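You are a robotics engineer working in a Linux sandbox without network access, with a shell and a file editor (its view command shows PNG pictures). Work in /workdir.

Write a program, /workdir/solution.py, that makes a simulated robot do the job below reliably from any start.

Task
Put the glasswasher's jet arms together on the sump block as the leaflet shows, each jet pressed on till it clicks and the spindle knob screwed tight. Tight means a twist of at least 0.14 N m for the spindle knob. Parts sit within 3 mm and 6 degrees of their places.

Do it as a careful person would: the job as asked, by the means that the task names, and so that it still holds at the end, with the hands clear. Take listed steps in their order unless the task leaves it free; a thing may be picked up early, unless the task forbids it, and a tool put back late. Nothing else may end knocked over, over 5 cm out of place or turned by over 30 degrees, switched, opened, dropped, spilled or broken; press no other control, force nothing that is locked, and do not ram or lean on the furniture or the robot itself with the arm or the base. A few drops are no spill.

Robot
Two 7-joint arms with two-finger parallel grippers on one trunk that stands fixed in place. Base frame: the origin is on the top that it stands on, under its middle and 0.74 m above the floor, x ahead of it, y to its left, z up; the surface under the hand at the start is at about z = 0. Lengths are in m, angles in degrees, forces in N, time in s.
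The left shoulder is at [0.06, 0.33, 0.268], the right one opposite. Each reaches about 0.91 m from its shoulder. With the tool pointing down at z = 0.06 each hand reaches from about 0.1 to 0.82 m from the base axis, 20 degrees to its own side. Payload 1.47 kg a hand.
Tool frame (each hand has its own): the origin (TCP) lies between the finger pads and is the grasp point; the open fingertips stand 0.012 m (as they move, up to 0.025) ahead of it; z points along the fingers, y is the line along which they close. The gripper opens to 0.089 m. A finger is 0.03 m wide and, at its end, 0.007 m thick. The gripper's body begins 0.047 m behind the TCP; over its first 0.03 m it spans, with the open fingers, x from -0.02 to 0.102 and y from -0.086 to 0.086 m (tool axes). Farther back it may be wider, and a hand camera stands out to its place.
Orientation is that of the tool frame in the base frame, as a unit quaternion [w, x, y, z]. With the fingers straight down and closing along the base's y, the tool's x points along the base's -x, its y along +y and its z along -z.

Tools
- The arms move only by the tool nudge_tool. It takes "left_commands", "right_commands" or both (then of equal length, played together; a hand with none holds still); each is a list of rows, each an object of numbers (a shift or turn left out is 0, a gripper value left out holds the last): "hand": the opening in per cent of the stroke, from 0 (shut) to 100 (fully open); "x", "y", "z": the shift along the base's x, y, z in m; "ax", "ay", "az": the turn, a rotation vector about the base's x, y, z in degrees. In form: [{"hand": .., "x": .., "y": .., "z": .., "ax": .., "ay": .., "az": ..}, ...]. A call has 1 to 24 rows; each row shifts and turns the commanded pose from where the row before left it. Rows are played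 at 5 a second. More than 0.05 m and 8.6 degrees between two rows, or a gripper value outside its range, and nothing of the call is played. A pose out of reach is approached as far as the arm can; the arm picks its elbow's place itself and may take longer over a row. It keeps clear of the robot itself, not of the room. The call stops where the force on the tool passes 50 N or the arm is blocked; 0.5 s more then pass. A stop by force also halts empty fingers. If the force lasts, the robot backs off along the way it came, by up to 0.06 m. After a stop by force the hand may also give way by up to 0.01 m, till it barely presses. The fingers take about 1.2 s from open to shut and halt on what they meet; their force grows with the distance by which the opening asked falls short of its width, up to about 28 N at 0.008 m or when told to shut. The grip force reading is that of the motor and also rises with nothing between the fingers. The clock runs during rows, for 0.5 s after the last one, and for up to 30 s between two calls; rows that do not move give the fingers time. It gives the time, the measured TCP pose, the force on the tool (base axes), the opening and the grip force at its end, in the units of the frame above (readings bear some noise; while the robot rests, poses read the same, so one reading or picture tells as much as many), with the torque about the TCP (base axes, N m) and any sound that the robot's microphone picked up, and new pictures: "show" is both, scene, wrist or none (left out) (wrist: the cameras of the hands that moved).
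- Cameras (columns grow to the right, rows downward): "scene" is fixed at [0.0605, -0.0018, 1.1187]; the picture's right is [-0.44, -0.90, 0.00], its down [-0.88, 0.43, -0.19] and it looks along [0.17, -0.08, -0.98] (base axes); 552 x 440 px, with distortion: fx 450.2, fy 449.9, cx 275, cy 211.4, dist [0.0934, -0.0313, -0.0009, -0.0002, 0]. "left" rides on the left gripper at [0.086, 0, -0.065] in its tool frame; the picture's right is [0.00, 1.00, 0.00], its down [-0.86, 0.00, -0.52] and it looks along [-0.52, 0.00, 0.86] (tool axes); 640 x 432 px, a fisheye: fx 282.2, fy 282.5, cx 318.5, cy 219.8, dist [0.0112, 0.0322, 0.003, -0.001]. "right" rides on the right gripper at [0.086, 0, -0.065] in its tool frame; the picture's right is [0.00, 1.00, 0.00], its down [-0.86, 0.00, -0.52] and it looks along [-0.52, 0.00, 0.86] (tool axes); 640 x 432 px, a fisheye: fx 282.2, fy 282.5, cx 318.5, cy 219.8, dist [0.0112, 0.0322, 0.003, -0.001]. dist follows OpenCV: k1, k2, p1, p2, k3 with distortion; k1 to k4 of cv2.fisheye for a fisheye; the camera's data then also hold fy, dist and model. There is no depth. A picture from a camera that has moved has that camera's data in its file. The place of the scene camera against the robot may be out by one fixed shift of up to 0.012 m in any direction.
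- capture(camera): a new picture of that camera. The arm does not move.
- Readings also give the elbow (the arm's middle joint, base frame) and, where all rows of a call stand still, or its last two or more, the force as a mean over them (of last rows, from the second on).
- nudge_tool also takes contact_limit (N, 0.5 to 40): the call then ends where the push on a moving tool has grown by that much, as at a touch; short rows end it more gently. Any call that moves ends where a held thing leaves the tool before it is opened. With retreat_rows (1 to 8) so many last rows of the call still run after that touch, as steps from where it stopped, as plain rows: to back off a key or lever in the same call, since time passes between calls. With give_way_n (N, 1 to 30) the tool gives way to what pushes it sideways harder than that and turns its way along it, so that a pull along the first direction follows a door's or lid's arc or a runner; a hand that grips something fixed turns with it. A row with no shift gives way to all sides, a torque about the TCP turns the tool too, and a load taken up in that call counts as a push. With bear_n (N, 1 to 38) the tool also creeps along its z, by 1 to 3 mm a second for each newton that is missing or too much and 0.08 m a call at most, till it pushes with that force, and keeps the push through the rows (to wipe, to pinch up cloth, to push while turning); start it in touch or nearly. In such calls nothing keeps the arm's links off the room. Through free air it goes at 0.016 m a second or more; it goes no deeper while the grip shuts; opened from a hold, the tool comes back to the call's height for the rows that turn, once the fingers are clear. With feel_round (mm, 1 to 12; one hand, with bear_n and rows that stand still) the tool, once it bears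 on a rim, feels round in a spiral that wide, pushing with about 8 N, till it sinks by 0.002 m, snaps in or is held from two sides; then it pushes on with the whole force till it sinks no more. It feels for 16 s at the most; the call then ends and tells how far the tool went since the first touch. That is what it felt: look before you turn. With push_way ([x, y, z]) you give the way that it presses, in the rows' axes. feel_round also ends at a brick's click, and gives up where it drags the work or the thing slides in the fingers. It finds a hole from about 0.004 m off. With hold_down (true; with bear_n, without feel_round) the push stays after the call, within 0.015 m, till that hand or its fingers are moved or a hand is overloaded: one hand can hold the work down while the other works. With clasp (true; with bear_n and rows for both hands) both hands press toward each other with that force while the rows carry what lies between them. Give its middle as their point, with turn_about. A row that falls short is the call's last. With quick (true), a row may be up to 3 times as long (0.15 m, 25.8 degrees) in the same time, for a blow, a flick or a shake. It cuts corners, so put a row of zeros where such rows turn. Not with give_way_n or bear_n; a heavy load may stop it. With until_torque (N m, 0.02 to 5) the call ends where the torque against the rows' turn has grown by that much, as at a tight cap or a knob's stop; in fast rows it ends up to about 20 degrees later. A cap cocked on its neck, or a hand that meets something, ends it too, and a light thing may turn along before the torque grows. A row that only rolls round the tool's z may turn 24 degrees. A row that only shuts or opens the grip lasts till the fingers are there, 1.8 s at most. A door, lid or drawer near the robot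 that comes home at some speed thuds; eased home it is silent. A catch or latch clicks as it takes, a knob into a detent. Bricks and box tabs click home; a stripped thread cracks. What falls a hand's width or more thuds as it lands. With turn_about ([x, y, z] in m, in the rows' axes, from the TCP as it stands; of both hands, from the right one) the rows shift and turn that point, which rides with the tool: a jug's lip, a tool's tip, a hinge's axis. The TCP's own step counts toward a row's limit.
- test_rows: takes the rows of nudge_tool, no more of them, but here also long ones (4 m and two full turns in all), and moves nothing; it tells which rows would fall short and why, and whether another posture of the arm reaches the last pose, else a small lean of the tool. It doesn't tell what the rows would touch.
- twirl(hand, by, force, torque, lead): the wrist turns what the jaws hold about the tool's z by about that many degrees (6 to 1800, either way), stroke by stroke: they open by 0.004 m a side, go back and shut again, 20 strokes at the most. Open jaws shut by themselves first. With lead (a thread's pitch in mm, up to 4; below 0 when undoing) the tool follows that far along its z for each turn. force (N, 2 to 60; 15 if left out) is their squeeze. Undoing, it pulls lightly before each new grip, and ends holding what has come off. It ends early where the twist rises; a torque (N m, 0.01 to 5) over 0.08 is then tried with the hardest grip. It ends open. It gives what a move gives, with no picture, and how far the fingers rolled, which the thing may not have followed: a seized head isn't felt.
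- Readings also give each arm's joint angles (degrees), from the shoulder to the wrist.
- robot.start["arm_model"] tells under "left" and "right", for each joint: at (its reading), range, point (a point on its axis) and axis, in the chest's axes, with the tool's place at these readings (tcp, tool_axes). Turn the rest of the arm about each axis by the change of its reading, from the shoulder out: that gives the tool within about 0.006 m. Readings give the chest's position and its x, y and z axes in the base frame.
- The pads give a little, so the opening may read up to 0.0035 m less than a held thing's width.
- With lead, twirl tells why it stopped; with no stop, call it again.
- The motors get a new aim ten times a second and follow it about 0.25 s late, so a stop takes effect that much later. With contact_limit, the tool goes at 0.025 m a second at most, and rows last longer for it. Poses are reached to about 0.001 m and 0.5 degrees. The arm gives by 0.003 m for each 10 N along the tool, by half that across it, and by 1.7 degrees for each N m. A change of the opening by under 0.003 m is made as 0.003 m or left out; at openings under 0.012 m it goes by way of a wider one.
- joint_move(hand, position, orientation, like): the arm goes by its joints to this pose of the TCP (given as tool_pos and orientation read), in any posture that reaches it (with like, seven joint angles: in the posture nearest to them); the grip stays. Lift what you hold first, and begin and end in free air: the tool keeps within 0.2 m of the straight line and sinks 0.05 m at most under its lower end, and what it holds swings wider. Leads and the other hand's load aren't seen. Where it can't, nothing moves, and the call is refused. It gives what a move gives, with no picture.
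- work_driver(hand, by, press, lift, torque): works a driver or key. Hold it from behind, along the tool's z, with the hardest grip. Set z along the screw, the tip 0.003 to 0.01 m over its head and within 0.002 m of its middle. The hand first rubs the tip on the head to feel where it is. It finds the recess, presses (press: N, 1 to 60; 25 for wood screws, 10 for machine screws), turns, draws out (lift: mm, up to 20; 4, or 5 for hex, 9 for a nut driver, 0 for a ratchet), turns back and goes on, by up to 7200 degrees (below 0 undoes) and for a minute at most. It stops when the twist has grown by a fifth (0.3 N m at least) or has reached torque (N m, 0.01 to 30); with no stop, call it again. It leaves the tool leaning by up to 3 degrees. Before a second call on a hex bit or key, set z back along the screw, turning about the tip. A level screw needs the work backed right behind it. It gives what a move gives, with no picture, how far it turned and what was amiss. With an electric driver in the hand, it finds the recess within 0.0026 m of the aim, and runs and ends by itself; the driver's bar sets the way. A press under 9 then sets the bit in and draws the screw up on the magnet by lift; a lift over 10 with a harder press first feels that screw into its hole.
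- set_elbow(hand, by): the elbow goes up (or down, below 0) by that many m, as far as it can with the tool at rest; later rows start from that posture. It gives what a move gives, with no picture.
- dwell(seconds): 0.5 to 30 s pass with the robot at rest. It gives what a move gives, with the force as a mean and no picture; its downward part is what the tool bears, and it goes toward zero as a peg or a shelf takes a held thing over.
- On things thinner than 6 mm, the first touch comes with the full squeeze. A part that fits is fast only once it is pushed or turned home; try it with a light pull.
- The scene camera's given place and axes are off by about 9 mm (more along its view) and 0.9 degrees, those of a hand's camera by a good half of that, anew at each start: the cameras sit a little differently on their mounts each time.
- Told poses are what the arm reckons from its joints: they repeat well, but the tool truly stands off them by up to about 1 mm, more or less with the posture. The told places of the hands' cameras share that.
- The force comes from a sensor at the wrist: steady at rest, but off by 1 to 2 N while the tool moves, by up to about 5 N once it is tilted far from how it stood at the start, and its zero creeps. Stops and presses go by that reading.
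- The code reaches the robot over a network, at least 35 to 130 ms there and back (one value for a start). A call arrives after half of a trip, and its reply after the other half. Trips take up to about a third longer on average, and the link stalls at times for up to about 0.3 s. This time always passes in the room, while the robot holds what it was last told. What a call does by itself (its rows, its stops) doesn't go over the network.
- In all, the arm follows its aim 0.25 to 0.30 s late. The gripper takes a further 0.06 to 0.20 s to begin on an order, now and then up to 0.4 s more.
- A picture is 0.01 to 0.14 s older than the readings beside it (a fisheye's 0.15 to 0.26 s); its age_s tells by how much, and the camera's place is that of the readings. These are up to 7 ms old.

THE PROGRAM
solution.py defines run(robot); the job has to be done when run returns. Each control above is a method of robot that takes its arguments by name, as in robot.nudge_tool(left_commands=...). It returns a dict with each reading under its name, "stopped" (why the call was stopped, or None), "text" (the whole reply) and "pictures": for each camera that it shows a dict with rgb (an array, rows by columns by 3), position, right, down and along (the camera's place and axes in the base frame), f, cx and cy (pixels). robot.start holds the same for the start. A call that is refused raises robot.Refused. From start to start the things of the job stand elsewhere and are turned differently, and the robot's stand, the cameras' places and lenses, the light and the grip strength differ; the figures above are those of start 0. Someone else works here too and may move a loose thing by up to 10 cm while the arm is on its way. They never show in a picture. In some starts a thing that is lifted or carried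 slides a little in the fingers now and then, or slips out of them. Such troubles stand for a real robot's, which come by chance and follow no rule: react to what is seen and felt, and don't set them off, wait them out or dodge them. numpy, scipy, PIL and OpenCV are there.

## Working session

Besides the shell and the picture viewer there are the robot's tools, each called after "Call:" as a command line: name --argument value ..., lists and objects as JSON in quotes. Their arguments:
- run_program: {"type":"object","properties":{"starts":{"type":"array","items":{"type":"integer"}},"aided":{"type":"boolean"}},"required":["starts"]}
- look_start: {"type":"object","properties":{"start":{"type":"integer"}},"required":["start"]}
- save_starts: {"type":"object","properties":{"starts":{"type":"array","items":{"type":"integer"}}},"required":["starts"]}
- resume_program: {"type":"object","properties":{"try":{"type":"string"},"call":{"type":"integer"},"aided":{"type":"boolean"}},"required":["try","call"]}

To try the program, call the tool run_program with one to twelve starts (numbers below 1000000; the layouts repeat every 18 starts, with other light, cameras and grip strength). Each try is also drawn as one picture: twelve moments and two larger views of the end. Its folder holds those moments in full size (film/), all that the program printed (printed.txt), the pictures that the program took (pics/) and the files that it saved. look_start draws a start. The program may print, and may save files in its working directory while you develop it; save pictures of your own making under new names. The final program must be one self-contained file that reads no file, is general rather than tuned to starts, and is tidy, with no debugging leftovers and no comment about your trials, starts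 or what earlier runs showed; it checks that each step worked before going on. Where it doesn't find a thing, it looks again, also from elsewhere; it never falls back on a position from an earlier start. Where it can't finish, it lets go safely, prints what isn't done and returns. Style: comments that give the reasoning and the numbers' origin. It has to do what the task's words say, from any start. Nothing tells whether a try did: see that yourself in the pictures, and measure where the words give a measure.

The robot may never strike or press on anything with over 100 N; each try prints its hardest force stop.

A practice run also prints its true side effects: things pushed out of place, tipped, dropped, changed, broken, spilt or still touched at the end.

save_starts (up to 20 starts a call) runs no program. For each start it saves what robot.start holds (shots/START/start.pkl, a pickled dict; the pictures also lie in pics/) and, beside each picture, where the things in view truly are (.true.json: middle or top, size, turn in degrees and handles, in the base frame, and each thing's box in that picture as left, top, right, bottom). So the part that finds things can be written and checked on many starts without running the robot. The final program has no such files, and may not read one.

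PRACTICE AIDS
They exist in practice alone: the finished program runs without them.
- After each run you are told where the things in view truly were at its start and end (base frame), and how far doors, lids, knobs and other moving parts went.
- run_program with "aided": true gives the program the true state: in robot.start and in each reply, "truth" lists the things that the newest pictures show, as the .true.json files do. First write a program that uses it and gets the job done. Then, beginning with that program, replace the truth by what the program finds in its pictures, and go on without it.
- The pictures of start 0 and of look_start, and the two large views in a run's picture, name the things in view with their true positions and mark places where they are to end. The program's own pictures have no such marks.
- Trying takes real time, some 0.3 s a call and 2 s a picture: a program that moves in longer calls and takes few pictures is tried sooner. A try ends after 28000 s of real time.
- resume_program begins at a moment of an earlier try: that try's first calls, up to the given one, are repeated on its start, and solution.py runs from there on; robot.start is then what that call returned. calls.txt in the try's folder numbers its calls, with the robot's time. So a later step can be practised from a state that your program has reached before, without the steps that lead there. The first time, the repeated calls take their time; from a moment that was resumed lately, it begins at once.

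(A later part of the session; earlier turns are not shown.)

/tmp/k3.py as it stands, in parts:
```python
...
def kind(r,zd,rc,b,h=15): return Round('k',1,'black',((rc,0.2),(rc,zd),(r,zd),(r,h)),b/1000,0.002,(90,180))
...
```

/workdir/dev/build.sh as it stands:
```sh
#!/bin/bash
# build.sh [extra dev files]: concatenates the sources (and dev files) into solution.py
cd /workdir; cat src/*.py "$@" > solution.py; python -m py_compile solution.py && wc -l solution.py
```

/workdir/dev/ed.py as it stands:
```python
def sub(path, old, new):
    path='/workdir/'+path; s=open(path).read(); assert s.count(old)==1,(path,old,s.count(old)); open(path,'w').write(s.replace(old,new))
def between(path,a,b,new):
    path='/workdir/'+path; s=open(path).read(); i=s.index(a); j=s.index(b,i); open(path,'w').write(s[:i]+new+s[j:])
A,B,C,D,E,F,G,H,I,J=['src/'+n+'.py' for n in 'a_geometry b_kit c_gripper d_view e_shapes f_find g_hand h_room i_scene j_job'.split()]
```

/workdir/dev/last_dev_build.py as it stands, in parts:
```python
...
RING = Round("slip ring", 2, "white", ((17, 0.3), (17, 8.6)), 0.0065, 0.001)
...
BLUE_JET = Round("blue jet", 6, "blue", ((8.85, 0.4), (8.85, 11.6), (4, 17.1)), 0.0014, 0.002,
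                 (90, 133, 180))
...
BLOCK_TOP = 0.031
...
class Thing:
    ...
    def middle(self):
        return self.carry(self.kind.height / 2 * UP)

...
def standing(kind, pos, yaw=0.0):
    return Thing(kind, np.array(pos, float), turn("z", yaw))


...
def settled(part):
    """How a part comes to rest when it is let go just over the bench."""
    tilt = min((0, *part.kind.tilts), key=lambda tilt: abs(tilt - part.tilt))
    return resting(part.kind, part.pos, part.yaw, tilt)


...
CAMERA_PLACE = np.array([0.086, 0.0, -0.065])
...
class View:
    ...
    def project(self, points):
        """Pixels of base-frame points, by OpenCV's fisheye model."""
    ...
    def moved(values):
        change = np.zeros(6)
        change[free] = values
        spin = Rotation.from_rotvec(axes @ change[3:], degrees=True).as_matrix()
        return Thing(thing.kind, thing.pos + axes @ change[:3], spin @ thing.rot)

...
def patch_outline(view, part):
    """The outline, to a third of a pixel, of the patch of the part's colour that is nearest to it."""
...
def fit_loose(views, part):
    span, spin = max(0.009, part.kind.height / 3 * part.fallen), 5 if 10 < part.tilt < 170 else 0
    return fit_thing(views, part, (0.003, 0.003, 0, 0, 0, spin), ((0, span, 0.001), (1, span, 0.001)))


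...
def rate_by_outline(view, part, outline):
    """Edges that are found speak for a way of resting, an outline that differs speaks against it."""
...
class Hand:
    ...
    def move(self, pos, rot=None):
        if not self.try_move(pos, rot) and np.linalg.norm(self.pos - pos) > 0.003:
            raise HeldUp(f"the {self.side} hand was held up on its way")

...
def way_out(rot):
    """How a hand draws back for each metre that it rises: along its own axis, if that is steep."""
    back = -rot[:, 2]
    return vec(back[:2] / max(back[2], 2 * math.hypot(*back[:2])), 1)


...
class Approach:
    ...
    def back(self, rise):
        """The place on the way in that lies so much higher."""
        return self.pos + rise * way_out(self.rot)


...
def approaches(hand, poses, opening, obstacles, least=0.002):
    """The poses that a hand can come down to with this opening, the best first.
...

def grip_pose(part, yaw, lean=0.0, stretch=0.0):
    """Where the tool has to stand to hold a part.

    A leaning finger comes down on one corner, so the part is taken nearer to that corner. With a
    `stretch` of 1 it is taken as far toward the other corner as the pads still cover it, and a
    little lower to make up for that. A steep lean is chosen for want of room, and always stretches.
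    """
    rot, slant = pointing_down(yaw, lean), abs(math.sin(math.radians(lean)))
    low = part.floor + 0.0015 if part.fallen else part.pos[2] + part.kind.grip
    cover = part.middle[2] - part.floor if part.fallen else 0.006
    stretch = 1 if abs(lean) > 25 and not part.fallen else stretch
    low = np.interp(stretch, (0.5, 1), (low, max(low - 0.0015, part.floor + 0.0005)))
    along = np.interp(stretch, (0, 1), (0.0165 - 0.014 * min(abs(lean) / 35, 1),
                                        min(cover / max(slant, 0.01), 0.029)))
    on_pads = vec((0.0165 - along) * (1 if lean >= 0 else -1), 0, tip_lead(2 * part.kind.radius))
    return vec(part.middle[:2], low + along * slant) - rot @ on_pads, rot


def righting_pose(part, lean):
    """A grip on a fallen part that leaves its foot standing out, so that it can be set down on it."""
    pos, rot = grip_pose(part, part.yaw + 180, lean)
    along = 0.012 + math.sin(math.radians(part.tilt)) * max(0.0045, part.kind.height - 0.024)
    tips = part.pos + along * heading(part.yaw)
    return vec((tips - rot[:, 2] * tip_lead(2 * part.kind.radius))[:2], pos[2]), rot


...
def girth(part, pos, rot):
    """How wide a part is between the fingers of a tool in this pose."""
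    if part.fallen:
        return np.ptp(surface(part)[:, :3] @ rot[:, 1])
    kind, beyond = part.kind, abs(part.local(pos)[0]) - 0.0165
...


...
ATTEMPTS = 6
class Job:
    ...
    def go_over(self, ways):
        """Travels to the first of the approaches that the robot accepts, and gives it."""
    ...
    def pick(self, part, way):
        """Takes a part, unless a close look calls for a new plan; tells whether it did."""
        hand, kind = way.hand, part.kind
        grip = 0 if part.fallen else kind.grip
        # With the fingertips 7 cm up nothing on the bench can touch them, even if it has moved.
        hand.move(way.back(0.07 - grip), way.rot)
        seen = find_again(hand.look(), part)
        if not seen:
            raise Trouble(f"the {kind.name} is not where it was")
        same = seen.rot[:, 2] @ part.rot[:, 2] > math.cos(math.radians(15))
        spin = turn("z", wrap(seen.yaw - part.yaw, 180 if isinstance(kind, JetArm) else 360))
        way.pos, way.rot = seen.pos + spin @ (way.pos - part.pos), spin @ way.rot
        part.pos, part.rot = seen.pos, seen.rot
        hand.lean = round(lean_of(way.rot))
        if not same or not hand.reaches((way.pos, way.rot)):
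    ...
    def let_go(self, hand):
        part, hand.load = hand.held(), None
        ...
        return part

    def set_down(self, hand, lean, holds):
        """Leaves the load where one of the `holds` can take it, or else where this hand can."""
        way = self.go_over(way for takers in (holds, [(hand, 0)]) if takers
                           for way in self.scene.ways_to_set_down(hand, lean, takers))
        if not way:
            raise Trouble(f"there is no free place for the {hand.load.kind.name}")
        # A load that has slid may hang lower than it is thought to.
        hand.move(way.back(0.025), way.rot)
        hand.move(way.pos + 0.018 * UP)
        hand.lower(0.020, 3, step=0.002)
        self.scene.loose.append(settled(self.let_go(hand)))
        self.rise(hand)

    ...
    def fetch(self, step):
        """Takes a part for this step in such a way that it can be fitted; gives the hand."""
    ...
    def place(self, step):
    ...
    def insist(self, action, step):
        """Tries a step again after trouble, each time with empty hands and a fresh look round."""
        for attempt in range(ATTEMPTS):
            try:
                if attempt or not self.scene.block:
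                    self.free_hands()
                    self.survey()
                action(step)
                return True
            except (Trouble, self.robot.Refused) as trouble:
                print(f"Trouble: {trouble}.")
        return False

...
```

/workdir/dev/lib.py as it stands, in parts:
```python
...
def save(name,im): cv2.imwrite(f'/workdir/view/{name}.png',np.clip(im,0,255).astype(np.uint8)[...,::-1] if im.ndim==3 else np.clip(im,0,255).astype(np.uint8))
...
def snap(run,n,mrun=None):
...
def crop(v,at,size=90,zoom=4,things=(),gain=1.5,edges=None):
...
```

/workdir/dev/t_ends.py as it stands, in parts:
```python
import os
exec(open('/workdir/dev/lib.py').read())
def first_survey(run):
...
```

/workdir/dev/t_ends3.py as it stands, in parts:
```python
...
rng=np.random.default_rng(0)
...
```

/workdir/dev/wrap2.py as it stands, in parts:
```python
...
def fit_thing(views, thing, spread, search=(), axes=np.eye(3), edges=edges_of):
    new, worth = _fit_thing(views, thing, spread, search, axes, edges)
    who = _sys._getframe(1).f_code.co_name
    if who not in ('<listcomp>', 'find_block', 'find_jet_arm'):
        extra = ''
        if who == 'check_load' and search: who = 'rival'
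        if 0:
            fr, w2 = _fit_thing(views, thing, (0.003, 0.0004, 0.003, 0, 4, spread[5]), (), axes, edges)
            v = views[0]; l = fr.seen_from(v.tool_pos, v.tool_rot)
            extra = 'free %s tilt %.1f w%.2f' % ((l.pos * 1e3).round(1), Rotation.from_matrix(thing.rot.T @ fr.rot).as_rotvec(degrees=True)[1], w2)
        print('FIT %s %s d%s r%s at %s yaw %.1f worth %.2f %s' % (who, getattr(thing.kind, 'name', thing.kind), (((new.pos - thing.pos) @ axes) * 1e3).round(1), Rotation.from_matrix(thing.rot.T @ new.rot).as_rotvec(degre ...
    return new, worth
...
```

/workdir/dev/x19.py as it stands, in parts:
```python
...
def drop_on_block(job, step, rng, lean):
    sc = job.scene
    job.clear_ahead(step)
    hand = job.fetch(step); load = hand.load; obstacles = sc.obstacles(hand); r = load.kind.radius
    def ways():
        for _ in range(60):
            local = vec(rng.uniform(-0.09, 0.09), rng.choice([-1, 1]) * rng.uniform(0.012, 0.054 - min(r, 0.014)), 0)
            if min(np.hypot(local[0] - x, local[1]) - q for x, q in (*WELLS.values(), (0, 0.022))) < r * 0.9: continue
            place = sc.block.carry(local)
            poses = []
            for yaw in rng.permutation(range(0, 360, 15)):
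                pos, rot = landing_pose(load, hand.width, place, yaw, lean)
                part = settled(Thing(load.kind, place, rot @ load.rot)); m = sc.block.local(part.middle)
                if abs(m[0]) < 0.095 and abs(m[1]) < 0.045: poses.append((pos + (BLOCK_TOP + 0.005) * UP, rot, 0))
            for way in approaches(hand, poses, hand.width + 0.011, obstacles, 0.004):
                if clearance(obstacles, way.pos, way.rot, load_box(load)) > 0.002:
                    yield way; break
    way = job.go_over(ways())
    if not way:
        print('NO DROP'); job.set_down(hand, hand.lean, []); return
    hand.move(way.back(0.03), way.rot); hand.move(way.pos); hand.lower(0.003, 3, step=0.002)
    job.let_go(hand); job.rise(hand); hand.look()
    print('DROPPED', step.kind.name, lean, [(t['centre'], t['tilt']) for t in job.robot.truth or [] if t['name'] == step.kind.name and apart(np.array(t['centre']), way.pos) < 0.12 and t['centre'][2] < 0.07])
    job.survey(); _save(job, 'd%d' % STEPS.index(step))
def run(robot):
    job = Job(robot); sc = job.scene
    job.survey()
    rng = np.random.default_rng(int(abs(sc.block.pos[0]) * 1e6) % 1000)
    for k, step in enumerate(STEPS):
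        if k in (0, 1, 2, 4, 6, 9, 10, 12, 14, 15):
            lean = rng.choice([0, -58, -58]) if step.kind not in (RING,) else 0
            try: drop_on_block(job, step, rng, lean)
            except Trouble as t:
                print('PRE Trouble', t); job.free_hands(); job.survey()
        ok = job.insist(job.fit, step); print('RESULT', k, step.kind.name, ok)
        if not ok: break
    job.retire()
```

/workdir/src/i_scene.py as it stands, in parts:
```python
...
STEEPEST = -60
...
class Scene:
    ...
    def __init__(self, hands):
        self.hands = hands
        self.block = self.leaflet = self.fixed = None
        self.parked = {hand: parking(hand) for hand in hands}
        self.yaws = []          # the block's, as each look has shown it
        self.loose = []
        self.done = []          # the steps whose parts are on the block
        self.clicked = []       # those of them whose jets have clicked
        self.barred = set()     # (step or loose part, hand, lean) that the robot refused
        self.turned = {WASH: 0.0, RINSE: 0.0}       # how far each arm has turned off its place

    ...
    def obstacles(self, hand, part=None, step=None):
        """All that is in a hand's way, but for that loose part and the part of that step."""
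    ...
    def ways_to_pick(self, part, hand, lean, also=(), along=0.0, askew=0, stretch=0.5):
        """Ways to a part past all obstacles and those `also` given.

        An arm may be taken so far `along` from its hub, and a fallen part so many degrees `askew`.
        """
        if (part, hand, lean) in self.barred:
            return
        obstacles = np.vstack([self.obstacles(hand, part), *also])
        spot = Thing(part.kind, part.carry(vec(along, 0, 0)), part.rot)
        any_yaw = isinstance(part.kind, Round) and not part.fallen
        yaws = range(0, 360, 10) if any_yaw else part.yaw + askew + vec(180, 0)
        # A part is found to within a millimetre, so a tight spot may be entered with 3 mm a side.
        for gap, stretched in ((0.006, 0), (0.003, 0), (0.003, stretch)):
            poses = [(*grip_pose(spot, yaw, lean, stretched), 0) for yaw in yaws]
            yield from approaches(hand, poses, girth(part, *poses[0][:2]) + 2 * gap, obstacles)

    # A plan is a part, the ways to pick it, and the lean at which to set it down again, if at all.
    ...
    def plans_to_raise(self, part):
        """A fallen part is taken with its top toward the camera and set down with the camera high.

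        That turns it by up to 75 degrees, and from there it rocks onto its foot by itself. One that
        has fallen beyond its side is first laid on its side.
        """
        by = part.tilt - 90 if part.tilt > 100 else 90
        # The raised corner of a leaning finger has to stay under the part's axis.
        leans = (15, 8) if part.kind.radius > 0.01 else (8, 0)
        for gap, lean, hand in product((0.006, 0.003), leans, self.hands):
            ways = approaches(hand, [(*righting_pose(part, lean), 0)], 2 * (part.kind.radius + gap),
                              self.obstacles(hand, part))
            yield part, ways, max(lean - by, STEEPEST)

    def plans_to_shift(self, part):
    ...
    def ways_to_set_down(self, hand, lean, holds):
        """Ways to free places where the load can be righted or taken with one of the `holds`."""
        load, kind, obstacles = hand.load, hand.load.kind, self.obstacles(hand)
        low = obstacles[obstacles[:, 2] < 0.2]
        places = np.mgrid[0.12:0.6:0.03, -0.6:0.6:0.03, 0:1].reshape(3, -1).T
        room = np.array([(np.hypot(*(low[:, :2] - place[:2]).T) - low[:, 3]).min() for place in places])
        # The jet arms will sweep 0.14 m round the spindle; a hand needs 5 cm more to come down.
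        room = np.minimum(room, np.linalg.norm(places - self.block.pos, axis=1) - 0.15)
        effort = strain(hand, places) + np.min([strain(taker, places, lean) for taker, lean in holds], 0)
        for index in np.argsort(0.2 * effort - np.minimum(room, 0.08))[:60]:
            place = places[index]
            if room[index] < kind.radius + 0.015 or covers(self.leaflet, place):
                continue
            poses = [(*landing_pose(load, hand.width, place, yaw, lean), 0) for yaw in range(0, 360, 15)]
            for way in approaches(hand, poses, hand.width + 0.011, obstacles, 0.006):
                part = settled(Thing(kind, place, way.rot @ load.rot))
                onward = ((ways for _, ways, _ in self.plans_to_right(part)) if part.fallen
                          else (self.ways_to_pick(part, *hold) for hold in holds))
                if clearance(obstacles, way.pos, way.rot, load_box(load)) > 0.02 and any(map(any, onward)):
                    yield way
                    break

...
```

```bash
cd /workdir; awk '/^STATE d9/{on=1} on' runs/071_start5/log.txt | grep -E "^PICK|capture|^Trouble" | awk '/^PICK/{p=1; print; next} p&&/capture/{print; p=0} /^Trouble/{print}' | cut -c1-120; grep "^mount" runs/071_start5/log.txt | head -2
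```

```text
PICK blue jet left [ 0.288 -0.079  0.046] tilt 133 yaw -189 lean -0
  #730 capture left
Trouble: the blue jet is not where it was.
PICK blue jet left [ 0.278 -0.084  0.04 ] tilt 90 yaw -18 lean -0
  #777 capture left
PICK blue jet left [ 0.287 -0.086  0.031] tilt 0 yaw -190 lean -0
  #784 capture left
Trouble: the blue jet is not where it was.
PICK blue jet left [ 0.279 -0.082  0.04 ] tilt 90 yaw -192 lean -0
  #831 capture left
Trouble: the blue jet is not where it was.
PICK blue jet left [ 0.289 -0.079  0.046] tilt 133 yaw -192 lean -0
  #878 capture left
Trouble: the blue jet is not where it was.
PICK blue jet left [ 0.286 -0.087  0.031] tilt 0 yaw -190 lean -0
  #925 capture left
Trouble: the blue jet is not where it was.
PICK blue jet left [ 0.279 -0.081  0.04 ] tilt 90 yaw -193 lean -0
  #972 capture left
PICK blue jet left [ 0.285 -0.089  0.046] tilt 133 yaw -40 lean 15
  #979 capture left
PICK blue jet left [ 0.287 -0.086  0.031] tilt 0 yaw -190 lean -0
  #986 capture left
Trouble: the blue jet is not where it was.
mount left [  3.297   4.495 -12.615   0.567   0.361   0.398]
mount right [ 6.376 -5.936 -9.027  0.406  0.038 -0.212]
```

```bash
cd /workdir; cat > dev/t_top5.py <<'EOF'
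exec(open('/workdir/dev/lib.py').read())
run='/workdir/runs/071_start5'
T=[]
for n in (730,777,784,831,878,979):
    v=snap(run,n); jet=standing(BLUE_JET,(0.287,-0.086,BLOCK_TOP))
    T.append(crop(v,jet.middle,70,3,[jet]))
    o=patch_outline(v,jet)
    print(n,None if o is None else (len(o),(o.mean(0)-v.project(jet.middle)).round()),round(fit_loose([v],jet)[1],2),[ (round(a,2),round(b,2),c.middle.round(3).tolist(),round(c.tilt)) for a,b,c in rate_by_outline(v,jet,o)] if o is not None else None)
save('ends',np.vstack([np.hstack(T[:3]),np.hstack(T[3:])]))
EOF
python dev/t_top5.py
```

```text
730 (549, array([-18.,  -9.])) 0.46 [(np.float64(-0.64), np.float64(0.46), [0.287, -0.086, 0.04], 0), (np.float64(-0.92), np.float64(0.28), [0.296, -0.076, 0.04], 0), (np.float64(-0.96), np.float64(0.24), [0.296, -0.077, 0.04], 90), (np.float64(-1.23), np.float64(0.27), [0.297, -0.076, 0.04], 133), (np.float64(-1.15), np.float64(0.35), [0.298, -0.077, 0.04], 180)]
777 (256, array([-0., -2.])) 0.88 [(np.float64(0.58), np.float64(0.88), [0.287, -0.086, 0.04], 0), (np.float64(0.51), np.float64(0.91), [0.287, -0.086, 0.04], 0), (np.float64(0.06), np.float64(0.49), [0.284, -0.085, 0.04], 90), (np.float64(-0.27), np.float64(0.66), [0.287, -0.086, 0.04], 133), (np.float64(0.26), np.float64(0.92), [0.284, -0.085, 0.04], 180)]
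784 (159, array([0., 9.])) 0.45 [(np.float64(-0.65), np.float64(0.45), [0.287, -0.086, 0.04], 0), (np.float64(-0.99), np.float64(0.21), [0.28, -0.085, 0.04], 0), (np.float64(-0.87), np.float64(0.33), [0.281, -0.087, 0.04], 90), (np.float64(-0.57), np.float64(0.33), [0.281, -0.084, 0.04], 133), (np.float64(-1.29), np.float64(0.21), [0.283, -0.086, 0.04], 180)]
831 (166, array([1., 8.])) 0.62 [(np.float64(-0.48), np.float64(0.62), [0.287, -0.086, 0.04], 0), (np.float64(-0.89), np.float64(0.31), [0.28, -0.085, 0.04], 0), (np.float64(-0.89), np.float64(0.31), [0.282, -0.087, 0.04], 90), (np.float64(-0.53), np.float64(0.37), [0.281, -0.084, 0.04], 133), (np.float64(-1.18), np.float64(0.32), [0.283, -0.086, 0.04], 180)]
878 (161, array([1., 8.])) 0.54 [(np.float64(-0.56), np.float64(0.54), [0.287, -0.086, 0.04], 0), (np.float64(-0.87), np.float64(0.33), [0.281, -0.085, 0.04], 0), (np.float64(-0.79), np.float64(0.41), [0.282, -0.086, 0.04], 90), (np.float64(-0.53), np.float64(0.37), [0.281, -0.084, 0.04], 133), (np.float64(-1.1), np.float64(0.4), [0.283, -0.085, 0.04], 180)]
979 (245, array([-0., -2.])) 0.9 [(np.float64(0.73), np.float64(0.9), [0.287, -0.086, 0.04], 0), (np.float64(0.65), np.float64(0.92), [0.287, -0.086, 0.04], 0), (np.float64(0.17), np.float64(0.62), [0.283, -0.083, 0.04], 90), (np.float64(-0.49), np.float64(0.65), [0.287, -0.086, 0.04], 133), (np.float64(0.21), np.float64(0.83), [0.284, -0.083, 0.04], 180)]
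```

View /workdir/view/ends.png

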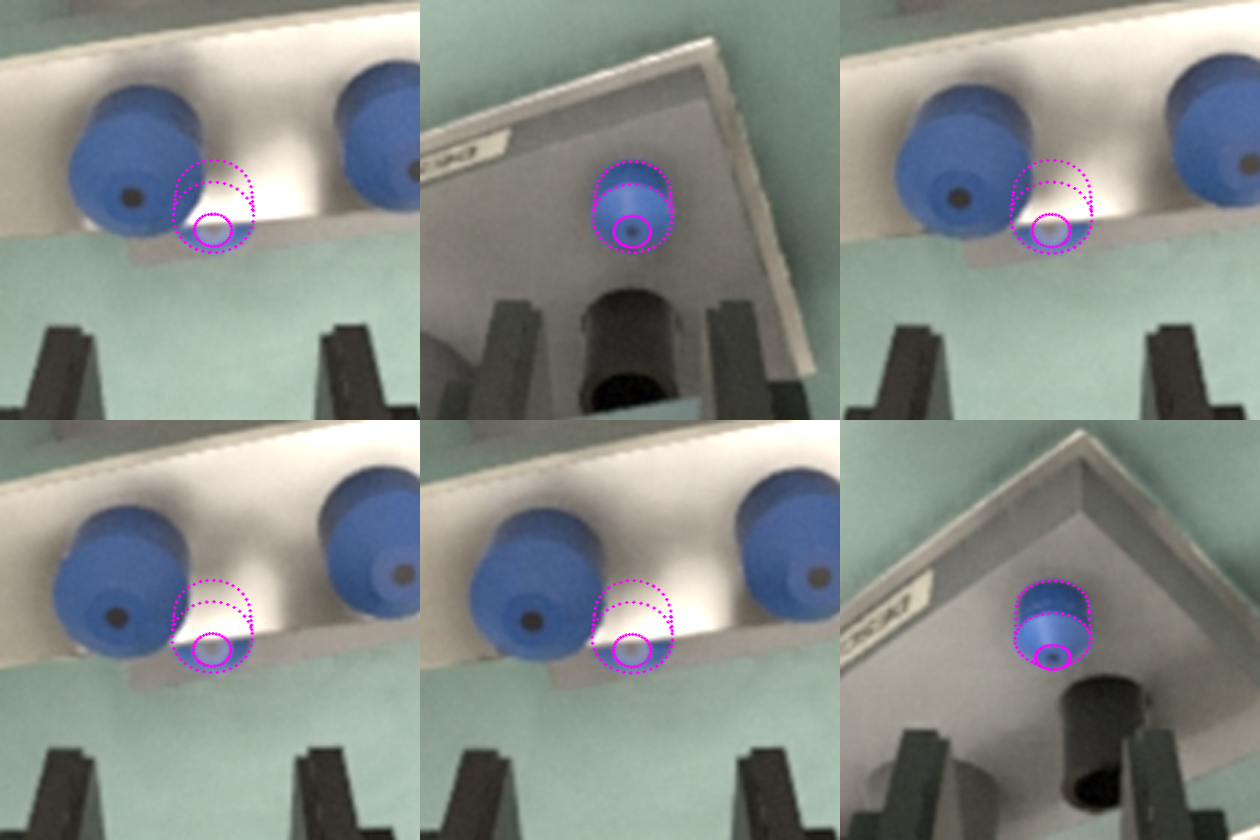

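```bash
cd /workdir; for f in $(grep -l "no longer between" runs/*/log.txt 2>/dev/null); do grep -B60 -m3 "no longer between" $f | awk -v f=$f '/^PICK/{n=0; s=""} /^  #/{ if ($2!="test_rows") s=s" "$2; last=$0} /no longer between/{print f, $3,$4, "|", s, "|", substr(last, index(last,"->"),28)}'; done | cut -c6-210 | head -50
```

```text
018_start54/log.txt blue jet |  joint nudge nudge nudge nudge nudge joint joint joint joint nudge nudge capture joint nudge nudge capture joint nudge nudge capture joint nudge nudge capture joint nudge nud
018_start54/log.txt red jet |  joint nudge nudge nudge nudge nudge joint joint joint joint nudge nudge capture joint nudge nudge capture joint nudge nudge capture joint nudge nudge capture joint nudge nudg
018_start59/log.txt blue jet |  nudge nudge nudge nudge nudge nudge capture nudge joint joint joint nudge nudge nudge capture nudge nudge nudge nudge capture nudge nudge capture nudge joint nudge nudge cap
018_start60/log.txt wash arm |  joint joint joint joint joint joint joint joint joint joint joint nudge nudge nudge capture nudge nudge nudge nudge capture nudge nudge capture nudge joint joint joint nudge
018_start60/log.txt blue jet |  joint joint joint joint joint joint joint joint joint joint joint nudge nudge nudge capture nudge nudge nudge nudge capture nudge nudge capture nudge joint joint joint nudge
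018_start61/log.txt slip ring |  nudge nudge nudge nudge nudge capture nudge joint nudge nudge nudge capture nudge nudge nudge nudge capture nudge nudge capture nudge joint nudge capture nudge nudge captur
018_start65/log.txt wash arm |  capture nudge nudge nudge nudge capture nudge nudge capture nudge joint nudge nudge capture nudge nudge nudge nudge nudge nudge capture nudge joint joint joint nudge nudge n
018_start65/log.txt blue jet |  capture nudge nudge nudge nudge capture nudge nudge capture nudge joint nudge nudge capture nudge nudge nudge nudge nudge nudge capture nudge joint joint joint nudge nudge n
024_start66/log.txt spacer is |  nudge nudge nudge capture nudge nudge nudge nudge | -> [432.9, -450.7, 79.3] F[0
028_start77/log.txt red jet |  nudge nudge capture nudge nudge nudge nudge | -> [490.4, -453.7, 77.7] F[-
030_start70/log.txt wash arm |  nudge nudge capture nudge nudge nudge nudge | -> [421.9, 169.4, 157.9] F[0
030_start70/log.txt rinse arm |  nudge nudge capture nudge nudge nudge nudge | -> [163.8, 155.5, 289.7] F[0
030_start72/log.txt red jet |  nudge nudge capture nudge nudge nudge nudge | -> [289.3, -411.7, 290.1] F[
030_start74/log.txt wash arm |  nudge nudge capture nudge nudge nudge nudge joint | -> [544.9, 144.5, 293.0] F[-
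030_start74/log.txt wash arm |  nudge nudge capture nudge nudge nudge nudge joint | -> [495.8, 13.7, 291.8] F[-4
030_start76/log.txt wash arm |  nudge nudge capture nudge nudge nudge nudge | -> [439.7, 210.5, 177.6] F[0
030_start78/log.txt red jet |  nudge nudge capture nudge nudge nudge nudge | -> [232.4, -175.0, 289.5] F[
031_start37/log.txt wash arm |  nudge nudge capture nudge nudge nudge nudge | -> [389.9, 124.7, 157.8] F[0
032_start101/log.txt rinse arm |  nudge nudge capture nudge nudge nudge nudge joint | -> [372.0, 172.1, 315.1] F[-
032_start105/log.txt filter is |  nudge nudge capture nudge nudge nudge nudge joint | -> [151.7, 73.7, 329.7] F[-0
032_start95/log.txt red jet |  nudge nudge capture nudge nudge nudge nudge joint | -> [202.0, -156.1, 290.8] F[
035_start107/log.txt spindle knob |  nudge nudge capture nudge nudge nudge nudge | -> [202.4, 55.1, 290.1] F[0.
036_start116/log.txt red jet |  nudge nudge capture nudge nudge nudge nudge joint joint nudge joint | -> [150.3, 144.7, 240.8] F[-
036_start121/log.txt wash arm |  nudge nudge capture nudge nudge nudge nudge | -> [472.4, 181.6, 158.2] F[-
036_start121/log.txt rinse arm |  nudge nudge capture nudge nudge nudge nudge | -> [242.3, 80.2, 289.7] F[-0
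044_start133/log.txt rinse arm |  nudge nudge capture nudge nudge nudge nudge | -> [378.1, 520.4, 151.0] F[-
```

```bash
cd /workdir; python - <<'EOF'
exec(open('/workdir/dev/ed.py').read())
sub(H,'''def grip_pose(part, yaw, lean=0.0, stretch=0.0):''','''# A part is looked at with the fingertips this high, where nothing can touch them even if it has moved.
LOOKING_HEIGHT = 0.07


def in_sight(part, poses, obstacles):
    """Those poses on the way to which nothing taller than a loose part hides this one from the camera."""
    tall = obstacles[obstacles[:, 2] > 0.055, :3] - part.middle
    for pos, rot, penalty in poses:
        sight = pos + LOOKING_HEIGHT * way_out(rot) + rot @ CAMERA_PLACE - part.middle
        along = np.clip(tall @ sight / (sight @ sight), 0, 1)
        if np.linalg.norm(tall - np.outer(along, sight), axis=1).min() > 0.011:
            yield pos, rot, penalty


def grip_pose(part, yaw, lean=0.0, stretch=0.0):''')
sub(J,'''        # With the fingertips 7 cm up nothing on the bench can touch them, even if it has moved.
        hand.move(way.back(0.07 - grip), way.rot)
''','''        hand.move(way.back(LOOKING_HEIGHT - grip), way.rot)
''')
sub(I,'''            yield from approaches(hand, poses, girth(part, *poses[0][:2]) + 2 * gap, obstacles)
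''','''            yield from approaches(hand, in_sight(spot, poses, obstacles),
                                  girth(part, *poses[0][:2]) + 2 * gap, obstacles)
''')
sub(I,'''            ways = approaches(hand, [(*righting_pose(part, lean), 0)], 2 * (part.kind.radius + gap),
                              self.obstacles(hand, part))
            yield part, ways, max(lean - by, STEEPEST)
''','''            obstacles = self.obstacles(hand, part)
            poses = in_sight(part, [(*righting_pose(part, lean), 0)], obstacles)
            ways = approaches(hand, poses, 2 * (part.kind.radius + gap), obstacles)
            yield part, ways, max(lean - by, STEEPEST)
''')
sub(I,'''        self.barred = set() ''','''        self.stopovers = []     # the places at which parts have been set down
        self.barred = set() ''')
sub(I,'''        for index in np.argsort(0.2 * effort''','''        # Where the robot has refused the next grip, the part must not come back to the same place.
        effort += sum(0.3 * (np.linalg.norm(places - used, axis=1) < 0.1) for used in self.stopovers)
        for index in np.argsort(0.2 * effort''')
sub(J,'''        self.scene.loose.append(settled(self.let_go(hand)))
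''','''        part = settled(self.let_go(hand))
        self.scene.loose.append(part)
        self.scene.stopovers.append(part.pos)
''')
EOF
sed -n '/def ways_to_set_down/,/def in_the_way/p' src/i_scene.py; grep -c SETDOWN runs/04[4-9]*/log.txt runs/05*/log.txt 2>/dev/null | awk -F: '{print $2}' | sort -n | uniq -c
```

```text
    def ways_to_set_down(self, hand, lean, holds):
        """Ways to free places where the load can be righted or taken with one of the `holds`."""
        load, kind, obstacles = hand.load, hand.load.kind, self.obstacles(hand)
        low = obstacles[obstacles[:, 2] < 0.2]
        places = np.mgrid[0.12:0.6:0.03, -0.6:0.6:0.03, 0:1].reshape(3, -1).T
        room = np.array([(np.hypot(*(low[:, :2] - place[:2]).T) - low[:, 3]).min() for place in places])
        # The jet arms will sweep 0.14 m round the spindle; a hand needs 5 cm more to come down.
        room = np.minimum(room, np.linalg.norm(places - self.block.pos, axis=1) - 0.15)
        effort = strain(hand, places) + np.min([strain(taker, places, lean) for taker, lean in holds], 0)
        # Where the robot has refused the next grip, the part must not come back to the same place.
        effort += sum(0.3 * (np.linalg.norm(places - used, axis=1) < 0.1) for used in self.stopovers)
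        for index in np.argsort(0.2 * effort - np.minimum(room, 0.08))[:60]:
            place = places[index]
            if room[index] < kind.radius + 0.015 or covers(self.leaflet, place):
                continue
            poses = [(*landing_pose(load, hand.width, place, yaw, lean), 0) for yaw in range(0, 360, 15)]
            for way in approaches(hand, poses, hand.width + 0.011, obstacles, 0.006):
                part = settled(Thing(kind, place, way.rot @ load.rot))
                onward = ((ways for _, ways, _ in self.plans_to_right(part)) if part.fallen
                          else (self.ways_to_pick(part, *hold) for hold in holds))
                if clearance(obstacles, way.pos, way.rot, load_box(load)) > 0.02 and any(map(any, onward)):
                    yield way
                    break

    def in_the_way(self, step):
      5 0
     18 1
      6 2
      2 3
```

```bash
cd /workdir; python - <<'EOF'
exec(open('/workdir/dev/ed.py').read())
sub(I,'''        self.stopovers = []     # the places at which parts have been set down
''','''        self.stopovers = []     # where parts have been set down during the present step
''')
sub(I,'''(np.linalg.norm(places - used, axis=1) < 0.1)''','''(np.linalg.norm(places - used, axis=1) < 0.07)''')
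sub(J,'''        for attempt in range(ATTEMPTS):
''','''        self.scene.stopovers = []
        for attempt in range(ATTEMPTS):
''')
s=open('/workdir/dev/x19.py').read()
s=s.replace("lean = rng.choice([0, -58, -58]) if step.kind not in (RING,) else 0","lean = {0: -58, 1: 0, 2: 0, 14: 0, 9: 0}.get(k, -58)")
s=s.replace("(0, 1, 2, 4, 6, 9, 10, 12, 14, 15)","(0, 1, 8, 9, 10, 13, 14, 15)")
s=s.replace("""    hand = job.fetch(step); load""","""    hand = job.fetch(step); load""")
s=s.replace("    way = job.go_over(ways())\n","    way = job.go_over(ways())\n    if not way and lean:\n        lean = 0; way = job.go_over(ways())\n")
s=s.replace("if abs(m[0]) < 0.095 and abs(m[1]) < 0.045:","if abs(m[0]) < 0.097 and abs(m[1]) < 0.047:")
open('/workdir/dev/x19.py','w').write(s)
s=open('/workdir/dev/wrap2.py').read()
s=s.replace("if who not in ('<listcomp>', 'find_block', 'find_jet_arm'):","if who not in ('<listcomp>', 'find_block', 'find_jet_arm', 'fit_loose'):")
open('/workdir/dev/wrap2.py','w').write(s)
EOF
dev/build.sh dev/x19.py dev/wrap.py dev/wrap2.py
```

```text
2567 solution.py
```

Call:
run_program --starts '[0,5]' --aided true

```text
start 0: the program ran to its end; ended at 1671 s after 1250 calls; force stops 0; side effects: none; picture: runs/072_start0/film.png
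truly, at the start (base frame, m): filter middle [0.221, -0.498, 0.025], turned -133.0 degrees; overflow pipe middle [0.207, -0.087, 0.026], turned 68.0 degrees; slip ring middle [0.463, 0.136, 0.005], turned -168.0 degrees; slip ring middle [0.152, -0.084, 0.005], turned -115.0 degrees; wash arm middle [0.399, 0.279, 0.014], turned -90.0 degrees; spacer middle [0.434, -0.355, 0.011], turned 149.0 degrees; rinse arm middle [0.302, 0.332, 0.011], turned -96.0 degrees; blue jet middle [0.442, -0.17, 0.009], turned 25.0 degrees; blue jet middle [0.378, 0.032, 0.009], turned 113.0 degrees; blue jet middle [0.294, 0.139, 0.009], turned 133.0 degrees; blue jet middle [0.229, 0.207, 0.009], turned 94.0 degrees; blue jet middle [0.064, -0.085, 0.009], turned -17.0 degrees; blue jet middle [0.587, 0.217, 0.009], turned 114.0 degrees; red jet middle [0.419, -0.102, 0.009], turned 79.0 degrees; red jet middle [0.224, -0.387, 0.009], turned -75.0 degrees; spindle knob middle [0.154, -0.204, 0.008], turned 27.0 degrees
truly, at the end (base frame, m): filter middle [0.326, -0.235, 0.033], turned 93.0 degrees; overflow pipe middle [0.325, -0.1, 0.034], turned -45.0 degrees; slip ring middle [0.325, -0.167, 0.136], turned 87.0 degrees; wash arm middle [0.325, -0.167, 0.089], turned -91.0 degrees; spacer middle [0.325, -0.168, 0.106], turned -157.0 degrees; rinse arm middle [0.325, -0.168, 0.128], turned -179.0 degrees; blue jet middle [0.326, -0.12, 0.104], turned 94.0 degrees; blue jet middle [0.324, -0.215, 0.104], turned 153.0 degrees; blue jet middle [0.323, -0.251, 0.104], turned 162.0 degrees; blue jet middle [0.328, -0.048, 0.104], turned 114.0 degrees; blue jet middle [0.322, -0.287, 0.104], turned -60.0 degrees; blue jet middle [0.327, -0.084, 0.104], turned 33.0 degrees;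 red jet middle [0.225, -0.169, 0.14], turned -6.0 degrees; red jet middle [0.425, -0.166, 0.14], turned -75.0 degrees; spindle knob middle [0.36, -0.114, 0.04], turned -120.0 degrees

start 5: the program ran to its end; ended at 1898 s after 1367 calls; force stops 0; side effects: none; picture: runs/072_start5/film.png
truly, at the start (base frame, m): filter middle [0.175, -0.205, 0.025], turned -1.0 degrees; overflow pipe middle [0.339, -0.383, 0.026], turned -179.0 degrees; slip ring middle [0.297, 0.041, 0.005], turned -166.0 degrees; slip ring middle [0.108, 0.117, 0.005], turned -111.0 degrees; wash arm middle [0.399, 0.268, 0.014], turned -91.0 degrees; spacer middle [0.426, -0.265, 0.011], turned -7.0 degrees; rinse arm middle [0.307, 0.306, 0.011], turned -73.0 degrees; blue jet middle [0.147, -0.026, 0.009], turned 56.0 degrees; blue jet middle [0.49, 0.27, 0.009], turned -147.0 degrees; blue jet middle [0.234, -0.146, 0.009], turned 88.0 degrees; blue jet middle [0.423, -0.098, 0.009], turned 2.0 degrees; blue jet middle [0.2, -0.087, 0.009], turned -116.0 degrees; blue jet middle [0.359, 0.073, 0.009], turned 170.0 degrees; red jet middle [0.49, -0.454, 0.009], turned -46.0 degrees; red jet middle [0.121, -0.165, 0.009], turned -107.0 degrees; spindle knob middle [0.194, -0.404, 0.008], turned -95.0 degrees
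truly, at the end (base frame, m): filter middle [0.325, -0.235, 0.033], turned -74.0 degrees; overflow pipe middle [0.326, -0.1, 0.034], turned -158.0 degrees; slip ring middle [0.325, -0.167, 0.136], turned -158.0 degrees; wash arm middle [0.325, -0.168, 0.089], turned -96.0 degrees; spacer middle [0.325, -0.167, 0.106], turned 31.0 degrees; rinse arm middle [0.325, -0.167, 0.128], turned 0.0 degrees; blue jet middle [0.33, -0.12, 0.104], turned 70.0 degrees; blue jet middle [0.334, -0.084, 0.104], turned 127.0 degrees; blue jet middle [0.338, -0.048, 0.104], turned 42.0 degrees; blue jet middle [0.32, -0.216, 0.104], turned 57.0 degrees; blue jet middle [0.316, -0.251, 0.104], turned -93.0 degrees; blue jet middle [0.313, -0.287, 0.104], turned 167.0 degrees; red jet middle [0.425, -0.167, 0.14], turned -27.0 degrees; red jet middle [0.225, -0.168, 0.14], turned -101.0 degrees; spindle knob middle [0.325, -0.168, 0.149], turned -37.0 degrees
```

```bash
cd /workdir; cp dev/final_v5.py solution.py; for r in runs/072_*; do echo == $r; grep -E "^(DROPPED|ONBLOCK|RESULT|Trouble|PRE|NO DROP|PICK|SETDOWN|Traceback)" $r/log.txt | cut -c1-130; done
```

```text
== runs/072_start0
PICK overflow pipe left [ 0.206 -0.087  0.   ] tilt 0 yaw -250 lean -0
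DROPPED overflow pipe -58 [([0.366, -0.066, 0.044], 91)]
ONBLOCK overflow pipe [ 0.3677 -0.0653  0.0429] 90 80
PICK overflow pipe left [ 0.363 -0.091  0.043] tilt 90 yaw -100 lean 15
SETDOWN overflow pipe -60
PICK overflow pipe left [0.54 0.33 0.  ] tilt 0 yaw -180 lean -0
RESULT 0 overflow pipe True
PICK filter right [ 0.222 -0.497 -0.   ] tilt 0 yaw -230 lean -0
DROPPED filter 0 [([0.289, -0.113, 0.057], 0)]
ONBLOCK filter [ 0.305 -0.107  0.055] 86 -41
Trouble: no hand can take the part.
ONBLOCK filter [ 0.2889 -0.1125  0.055 ] 86 -20
PICK filter left [ 0.266 -0.104  0.053] tilt 86 yaw -200 lean -0
PICK filter right [ 0.289 -0.113  0.031] tilt 0 yaw -190 lean -0
RESULT 1 filter True
PICK slip ring right [ 0.151 -0.083  0.   ] tilt 0 yaw -110 lean -0
RESULT 2 slip ring True
PICK red jet right [ 0.225 -0.384  0.   ] tilt 0 yaw -200 lean 15
SETDOWN red jet 15
PICK wash arm left [0.4  0.28 0.  ] tilt 0 yaw 90 lean -0
RESULT 3 wash arm True
PICK blue jet right [ 0.379  0.033 -0.   ] tilt 0 yaw -130 lean -0
RESULT 4 blue jet True
PICK blue jet right [ 0.442 -0.17  -0.   ] tilt 0 yaw -160 lean -0
RESULT 5 blue jet True
PICK blue jet right [ 0.295  0.14  -0.   ] tilt 0 yaw -120 lean -0
RESULT 6 blue jet True
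PICK blue jet left [ 0.586  0.217 -0.   ] tilt 0 yaw -190 lean -0
RESULT 7 blue jet True
PICK blue jet right [ 0.067 -0.083 -0.   ] tilt 0 yaw -230 lean -0
DROPPED blue jet 0 [([0.281, -0.08, 0.041], 0)]
ONBLOCK blue jet [ 0.2821 -0.079   0.0396] 0 0
PICK blue jet right [ 0.282 -0.079  0.031] tilt 0 yaw 0 lean -0
RESULT 8 blue jet True
PICK blue jet right [ 0.23   0.208 -0.   ] tilt 0 yaw -110 lean -0
DROPPED blue jet 0 [([0.281, -0.093, 0.041], 0)]
ONBLOCK blue jet [ 0.2816 -0.0928  0.0396] 0 0
PICK blue jet left [ 0.282 -0.093  0.031] tilt 0 yaw 0 lean -0
RESULT 9 blue jet True
PICK spacer right [ 0.435 -0.355  0.   ] tilt 0 yaw -210 lean -0
NO DROP
SETDOWN spacer 0
PICK spacer right [0.18  0.151 0.   ] tilt 0 yaw -100 lean -0
RESULT 10 spacer True
PICK spindle knob left [ 0.156 -0.204  0.   ] tilt 0 yaw -180 lean 15
SETDOWN spindle knob 15
PICK rinse arm left [0.303 0.333 0.   ] tilt 0 yaw -96 lean -0
RESULT 11 rinse arm True
PICK red jet right [0.122 0.062 0.   ] tilt 0 yaw -100 lean -0
RESULT 12 red jet True
PICK red jet right [ 0.419 -0.102  0.   ] tilt 0 yaw -90 lean 8
NO DROP
SETDOWN red jet 8
PICK red jet right [0.18 0.03 0.  ] tilt 0 yaw -110 lean -0
RESULT 13 red jet True
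PICK slip ring left [0.464 0.136 0.   ] tilt 0 yaw -210 lean -0
NO DROP
SETDOWN slip ring 0
PICK slip ring right [ 0.15 -0.    0.  ] tilt 0 yaw -110 lean -0
RESULT 14 slip ring True
PICK spindle knob left [0.54  0.239 0.   ] tilt 0 yaw -190 lean -0
DROPPED spindle knob -58 [([0.36, -0.114, 0.04], 0)]
ONBLOCK spindle knob [ 0.3557 -0.1109  0.0453] 90 -17
Trouble: no hand can take the part.
ONBLOCK spindle knob [ 0.3561 -0.1109  0.0453] 90 -20
Trouble: no hand can take the part.
ONBLOCK spindle knob [ 0.3464 -0.111   0.0453] 90 32
Trouble: no hand can take the part.
ONBLOCK spindle knob [ 0.3562 -0.1111  0.0453] 90 -18
Trouble: no hand can take the part.
ONBLOCK spindle knob [ 0.3552 -0.1071  0.0453] 90 -58
PICK spindle knob right [ 0.351 -0.101  0.045] tilt 90 yaw -148 lean 22
Trouble: no hand can take the part.
ONBLOCK spindle knob [ 0.355  -0.1115  0.0453] 90 -140
Trouble: no hand can take the part.
RESULT 15 spindle knob False
== runs/072_start5
PICK overflow pipe right [ 0.339 -0.384  0.   ] tilt 0 yaw -190 lean -0
DROPPED overflow pipe -58 [([0.334, -0.119, 0.044], 91)]
ONBLOCK overflow pipe [ 0.3338 -0.1188  0.0429] 90 -60
PICK overflow pipe right [ 0.321 -0.096  0.043] tilt 90 yaw -60 lean 8
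SETDOWN overflow pipe 8
PICK overflow pipe right [ 0.54  -0.36   0.012] tilt 90 yaw 15 lean 8
SETDOWN overflow pipe -60
PICK overflow pipe right [ 0.36 -0.6   0.  ] tilt 0 yaw -220 lean -0
RESULT 0 overflow pipe True
PICK filter left [ 0.178 -0.205 -0.   ] tilt 0 yaw -140 lean 8
DROPPED filter 0 [([0.365, -0.125, 0.057], 0)]
ONBLOCK filter [ 0.3654 -0.126   0.0558] 0 0
PICK filter right [ 0.365 -0.126  0.031] tilt 0 yaw -170 lean -0
RESULT 1 filter True
PICK slip ring right [0.297 0.04  0.   ] tilt 0 yaw -120 lean -0
RESULT 2 slip ring True
PICK wash arm left [0.398 0.268 0.   ] tilt 0 yaw -270 lean -0
RESULT 3 wash arm True
PICK blue jet right [ 0.424 -0.098 -0.   ] tilt 0 yaw -150 lean -0
RESULT 4 blue jet True
PICK blue jet right [ 0.151 -0.026 -0.   ] tilt 0 yaw -110 lean -0
RESULT 5 blue jet True
PICK blue jet right [ 0.361  0.073 -0.   ] tilt 0 yaw -130 lean -0
Trouble: the blue jet is no longer between the fingers.
PICK blue jet right [ 0.421 -0.033 -0.   ] tilt 0 yaw -140 lean -0
PICK blue jet right [ 0.201 -0.088 -0.   ] tilt 0 yaw -120 lean -0
RESULT 6 blue jet True
PICK blue jet left [ 0.492  0.269 -0.   ] tilt 0 yaw -190 lean -0
RESULT 7 blue jet True
PICK blue jet right [ 0.235 -0.147 -0.   ] tilt 0 yaw 0 lean -0
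DROPPED blue jet -58 [([0.376, -0.117, 0.041], 88), ([0.418, -0.034, 0.009], 135)]
ONBLOCK blue jet [ 0.3756 -0.1174  0.0398] 90 -132
PICK blue jet right [ 0.421 -0.033 -0.   ] tilt 0 yaw -140 lean -0
PICK blue jet right [ 0.423 -0.03   0.015] tilt 133 yaw -138 lean -0
SETDOWN blue jet 0
PICK blue jet left [0.15  0.03  0.015] tilt 133 yaw 75 lean 8
SETDOWN blue jet -35.0
PICK blue jet left [0.54  0.24  0.009] tilt 90 yaw 75 lean -0
SETDOWN blue jet -60
Trouble: the blue jet is no longer between the fingers.
ONBLOCK blue jet [ 0.3758 -0.1173  0.0398] 90 -125
PICK blue jet left [ 0.64   0.461 -0.   ] tilt 0 yaw -130 lean -0
PICK blue jet left [0.645 0.466 0.009] tilt 90 yaw 72 lean 8
SETDOWN blue jet -60
PICK blue jet left [0.54 0.33 0.  ] tilt 0 yaw -180 lean -0
RESULT 8 blue jet True
PICK blue jet right [ 0.381 -0.11   0.04 ] tilt 90 yaw -215 lean 15
PICK blue jet right [ 0.369 -0.112  0.04 ] tilt 90 yaw -222 lean 33
SETDOWN blue jet 33
PICK blue jet right [ 0.511 -0.36   0.009] tilt 90 yaw -240 lean 8
SETDOWN blue jet -60
PICK blue jet right [ 0.39 -0.57  0.  ] tilt 0 yaw -220 lean -0
DROPPED blue jet 0 [([0.281, -0.099, 0.041], 0)]
ONBLOCK blue jet [ 0.2835 -0.0987  0.0398] 133 -128
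PICK blue jet left [ 0.287 -0.094  0.046] tilt 133 yaw -38 lean 15
PICK blue jet left [ 0.28  -0.099  0.031] tilt 0 yaw 0 lean -0
RESULT 9 blue jet True
PICK spacer right [ 0.426 -0.267  0.   ] tilt 0 yaw -170 lean -0
DROPPED spacer -58 []
PICK spacer right [ 0.423 -0.11   0.   ] tilt 0 yaw -160 lean -0
RESULT 10 spacer True
PICK red jet left [ 0.122 -0.168  0.   ] tilt 0 yaw -130 lean 8
SETDOWN red jet 8
PICK rinse arm left [0.306 0.304 0.   ] tilt 0 yaw -253 lean -0
RESULT 11 rinse arm True
PICK red jet right [ 0.488 -0.454  0.   ] tilt 0 yaw -200 lean -0
RESULT 12 red jet True
PICK red jet right [ 0.151 -0.     0.   ] tilt 0 yaw -110 lean -0
DROPPED red jet 0 [([0.28, -0.078, 0.041], 0)]
ONBLOCK red jet [ 0.2803 -0.079   0.0396] 0 0
PICK red jet right [ 0.28  -0.079  0.031] tilt 0 yaw -20 lean -0
RESULT 13 red jet True
PICK slip ring right [0.109 0.118 0.   ] tilt 0 yaw -120 lean -0
NO DROP
SETDOWN slip ring 0
PICK slip ring right [ 0.48 -0.54  0.  ] tilt 0 yaw -210 lean -0
RESULT 14 slip ring True
PICK spindle knob right [ 0.192 -0.403  0.   ] tilt 0 yaw -210 lean 15
NO DROP
SETDOWN spindle knob 15
PICK spindle knob right [ 0.48 -0.54  0.  ] tilt 0 yaw -210 lean -0
RESULT 15 spindle knob True
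```

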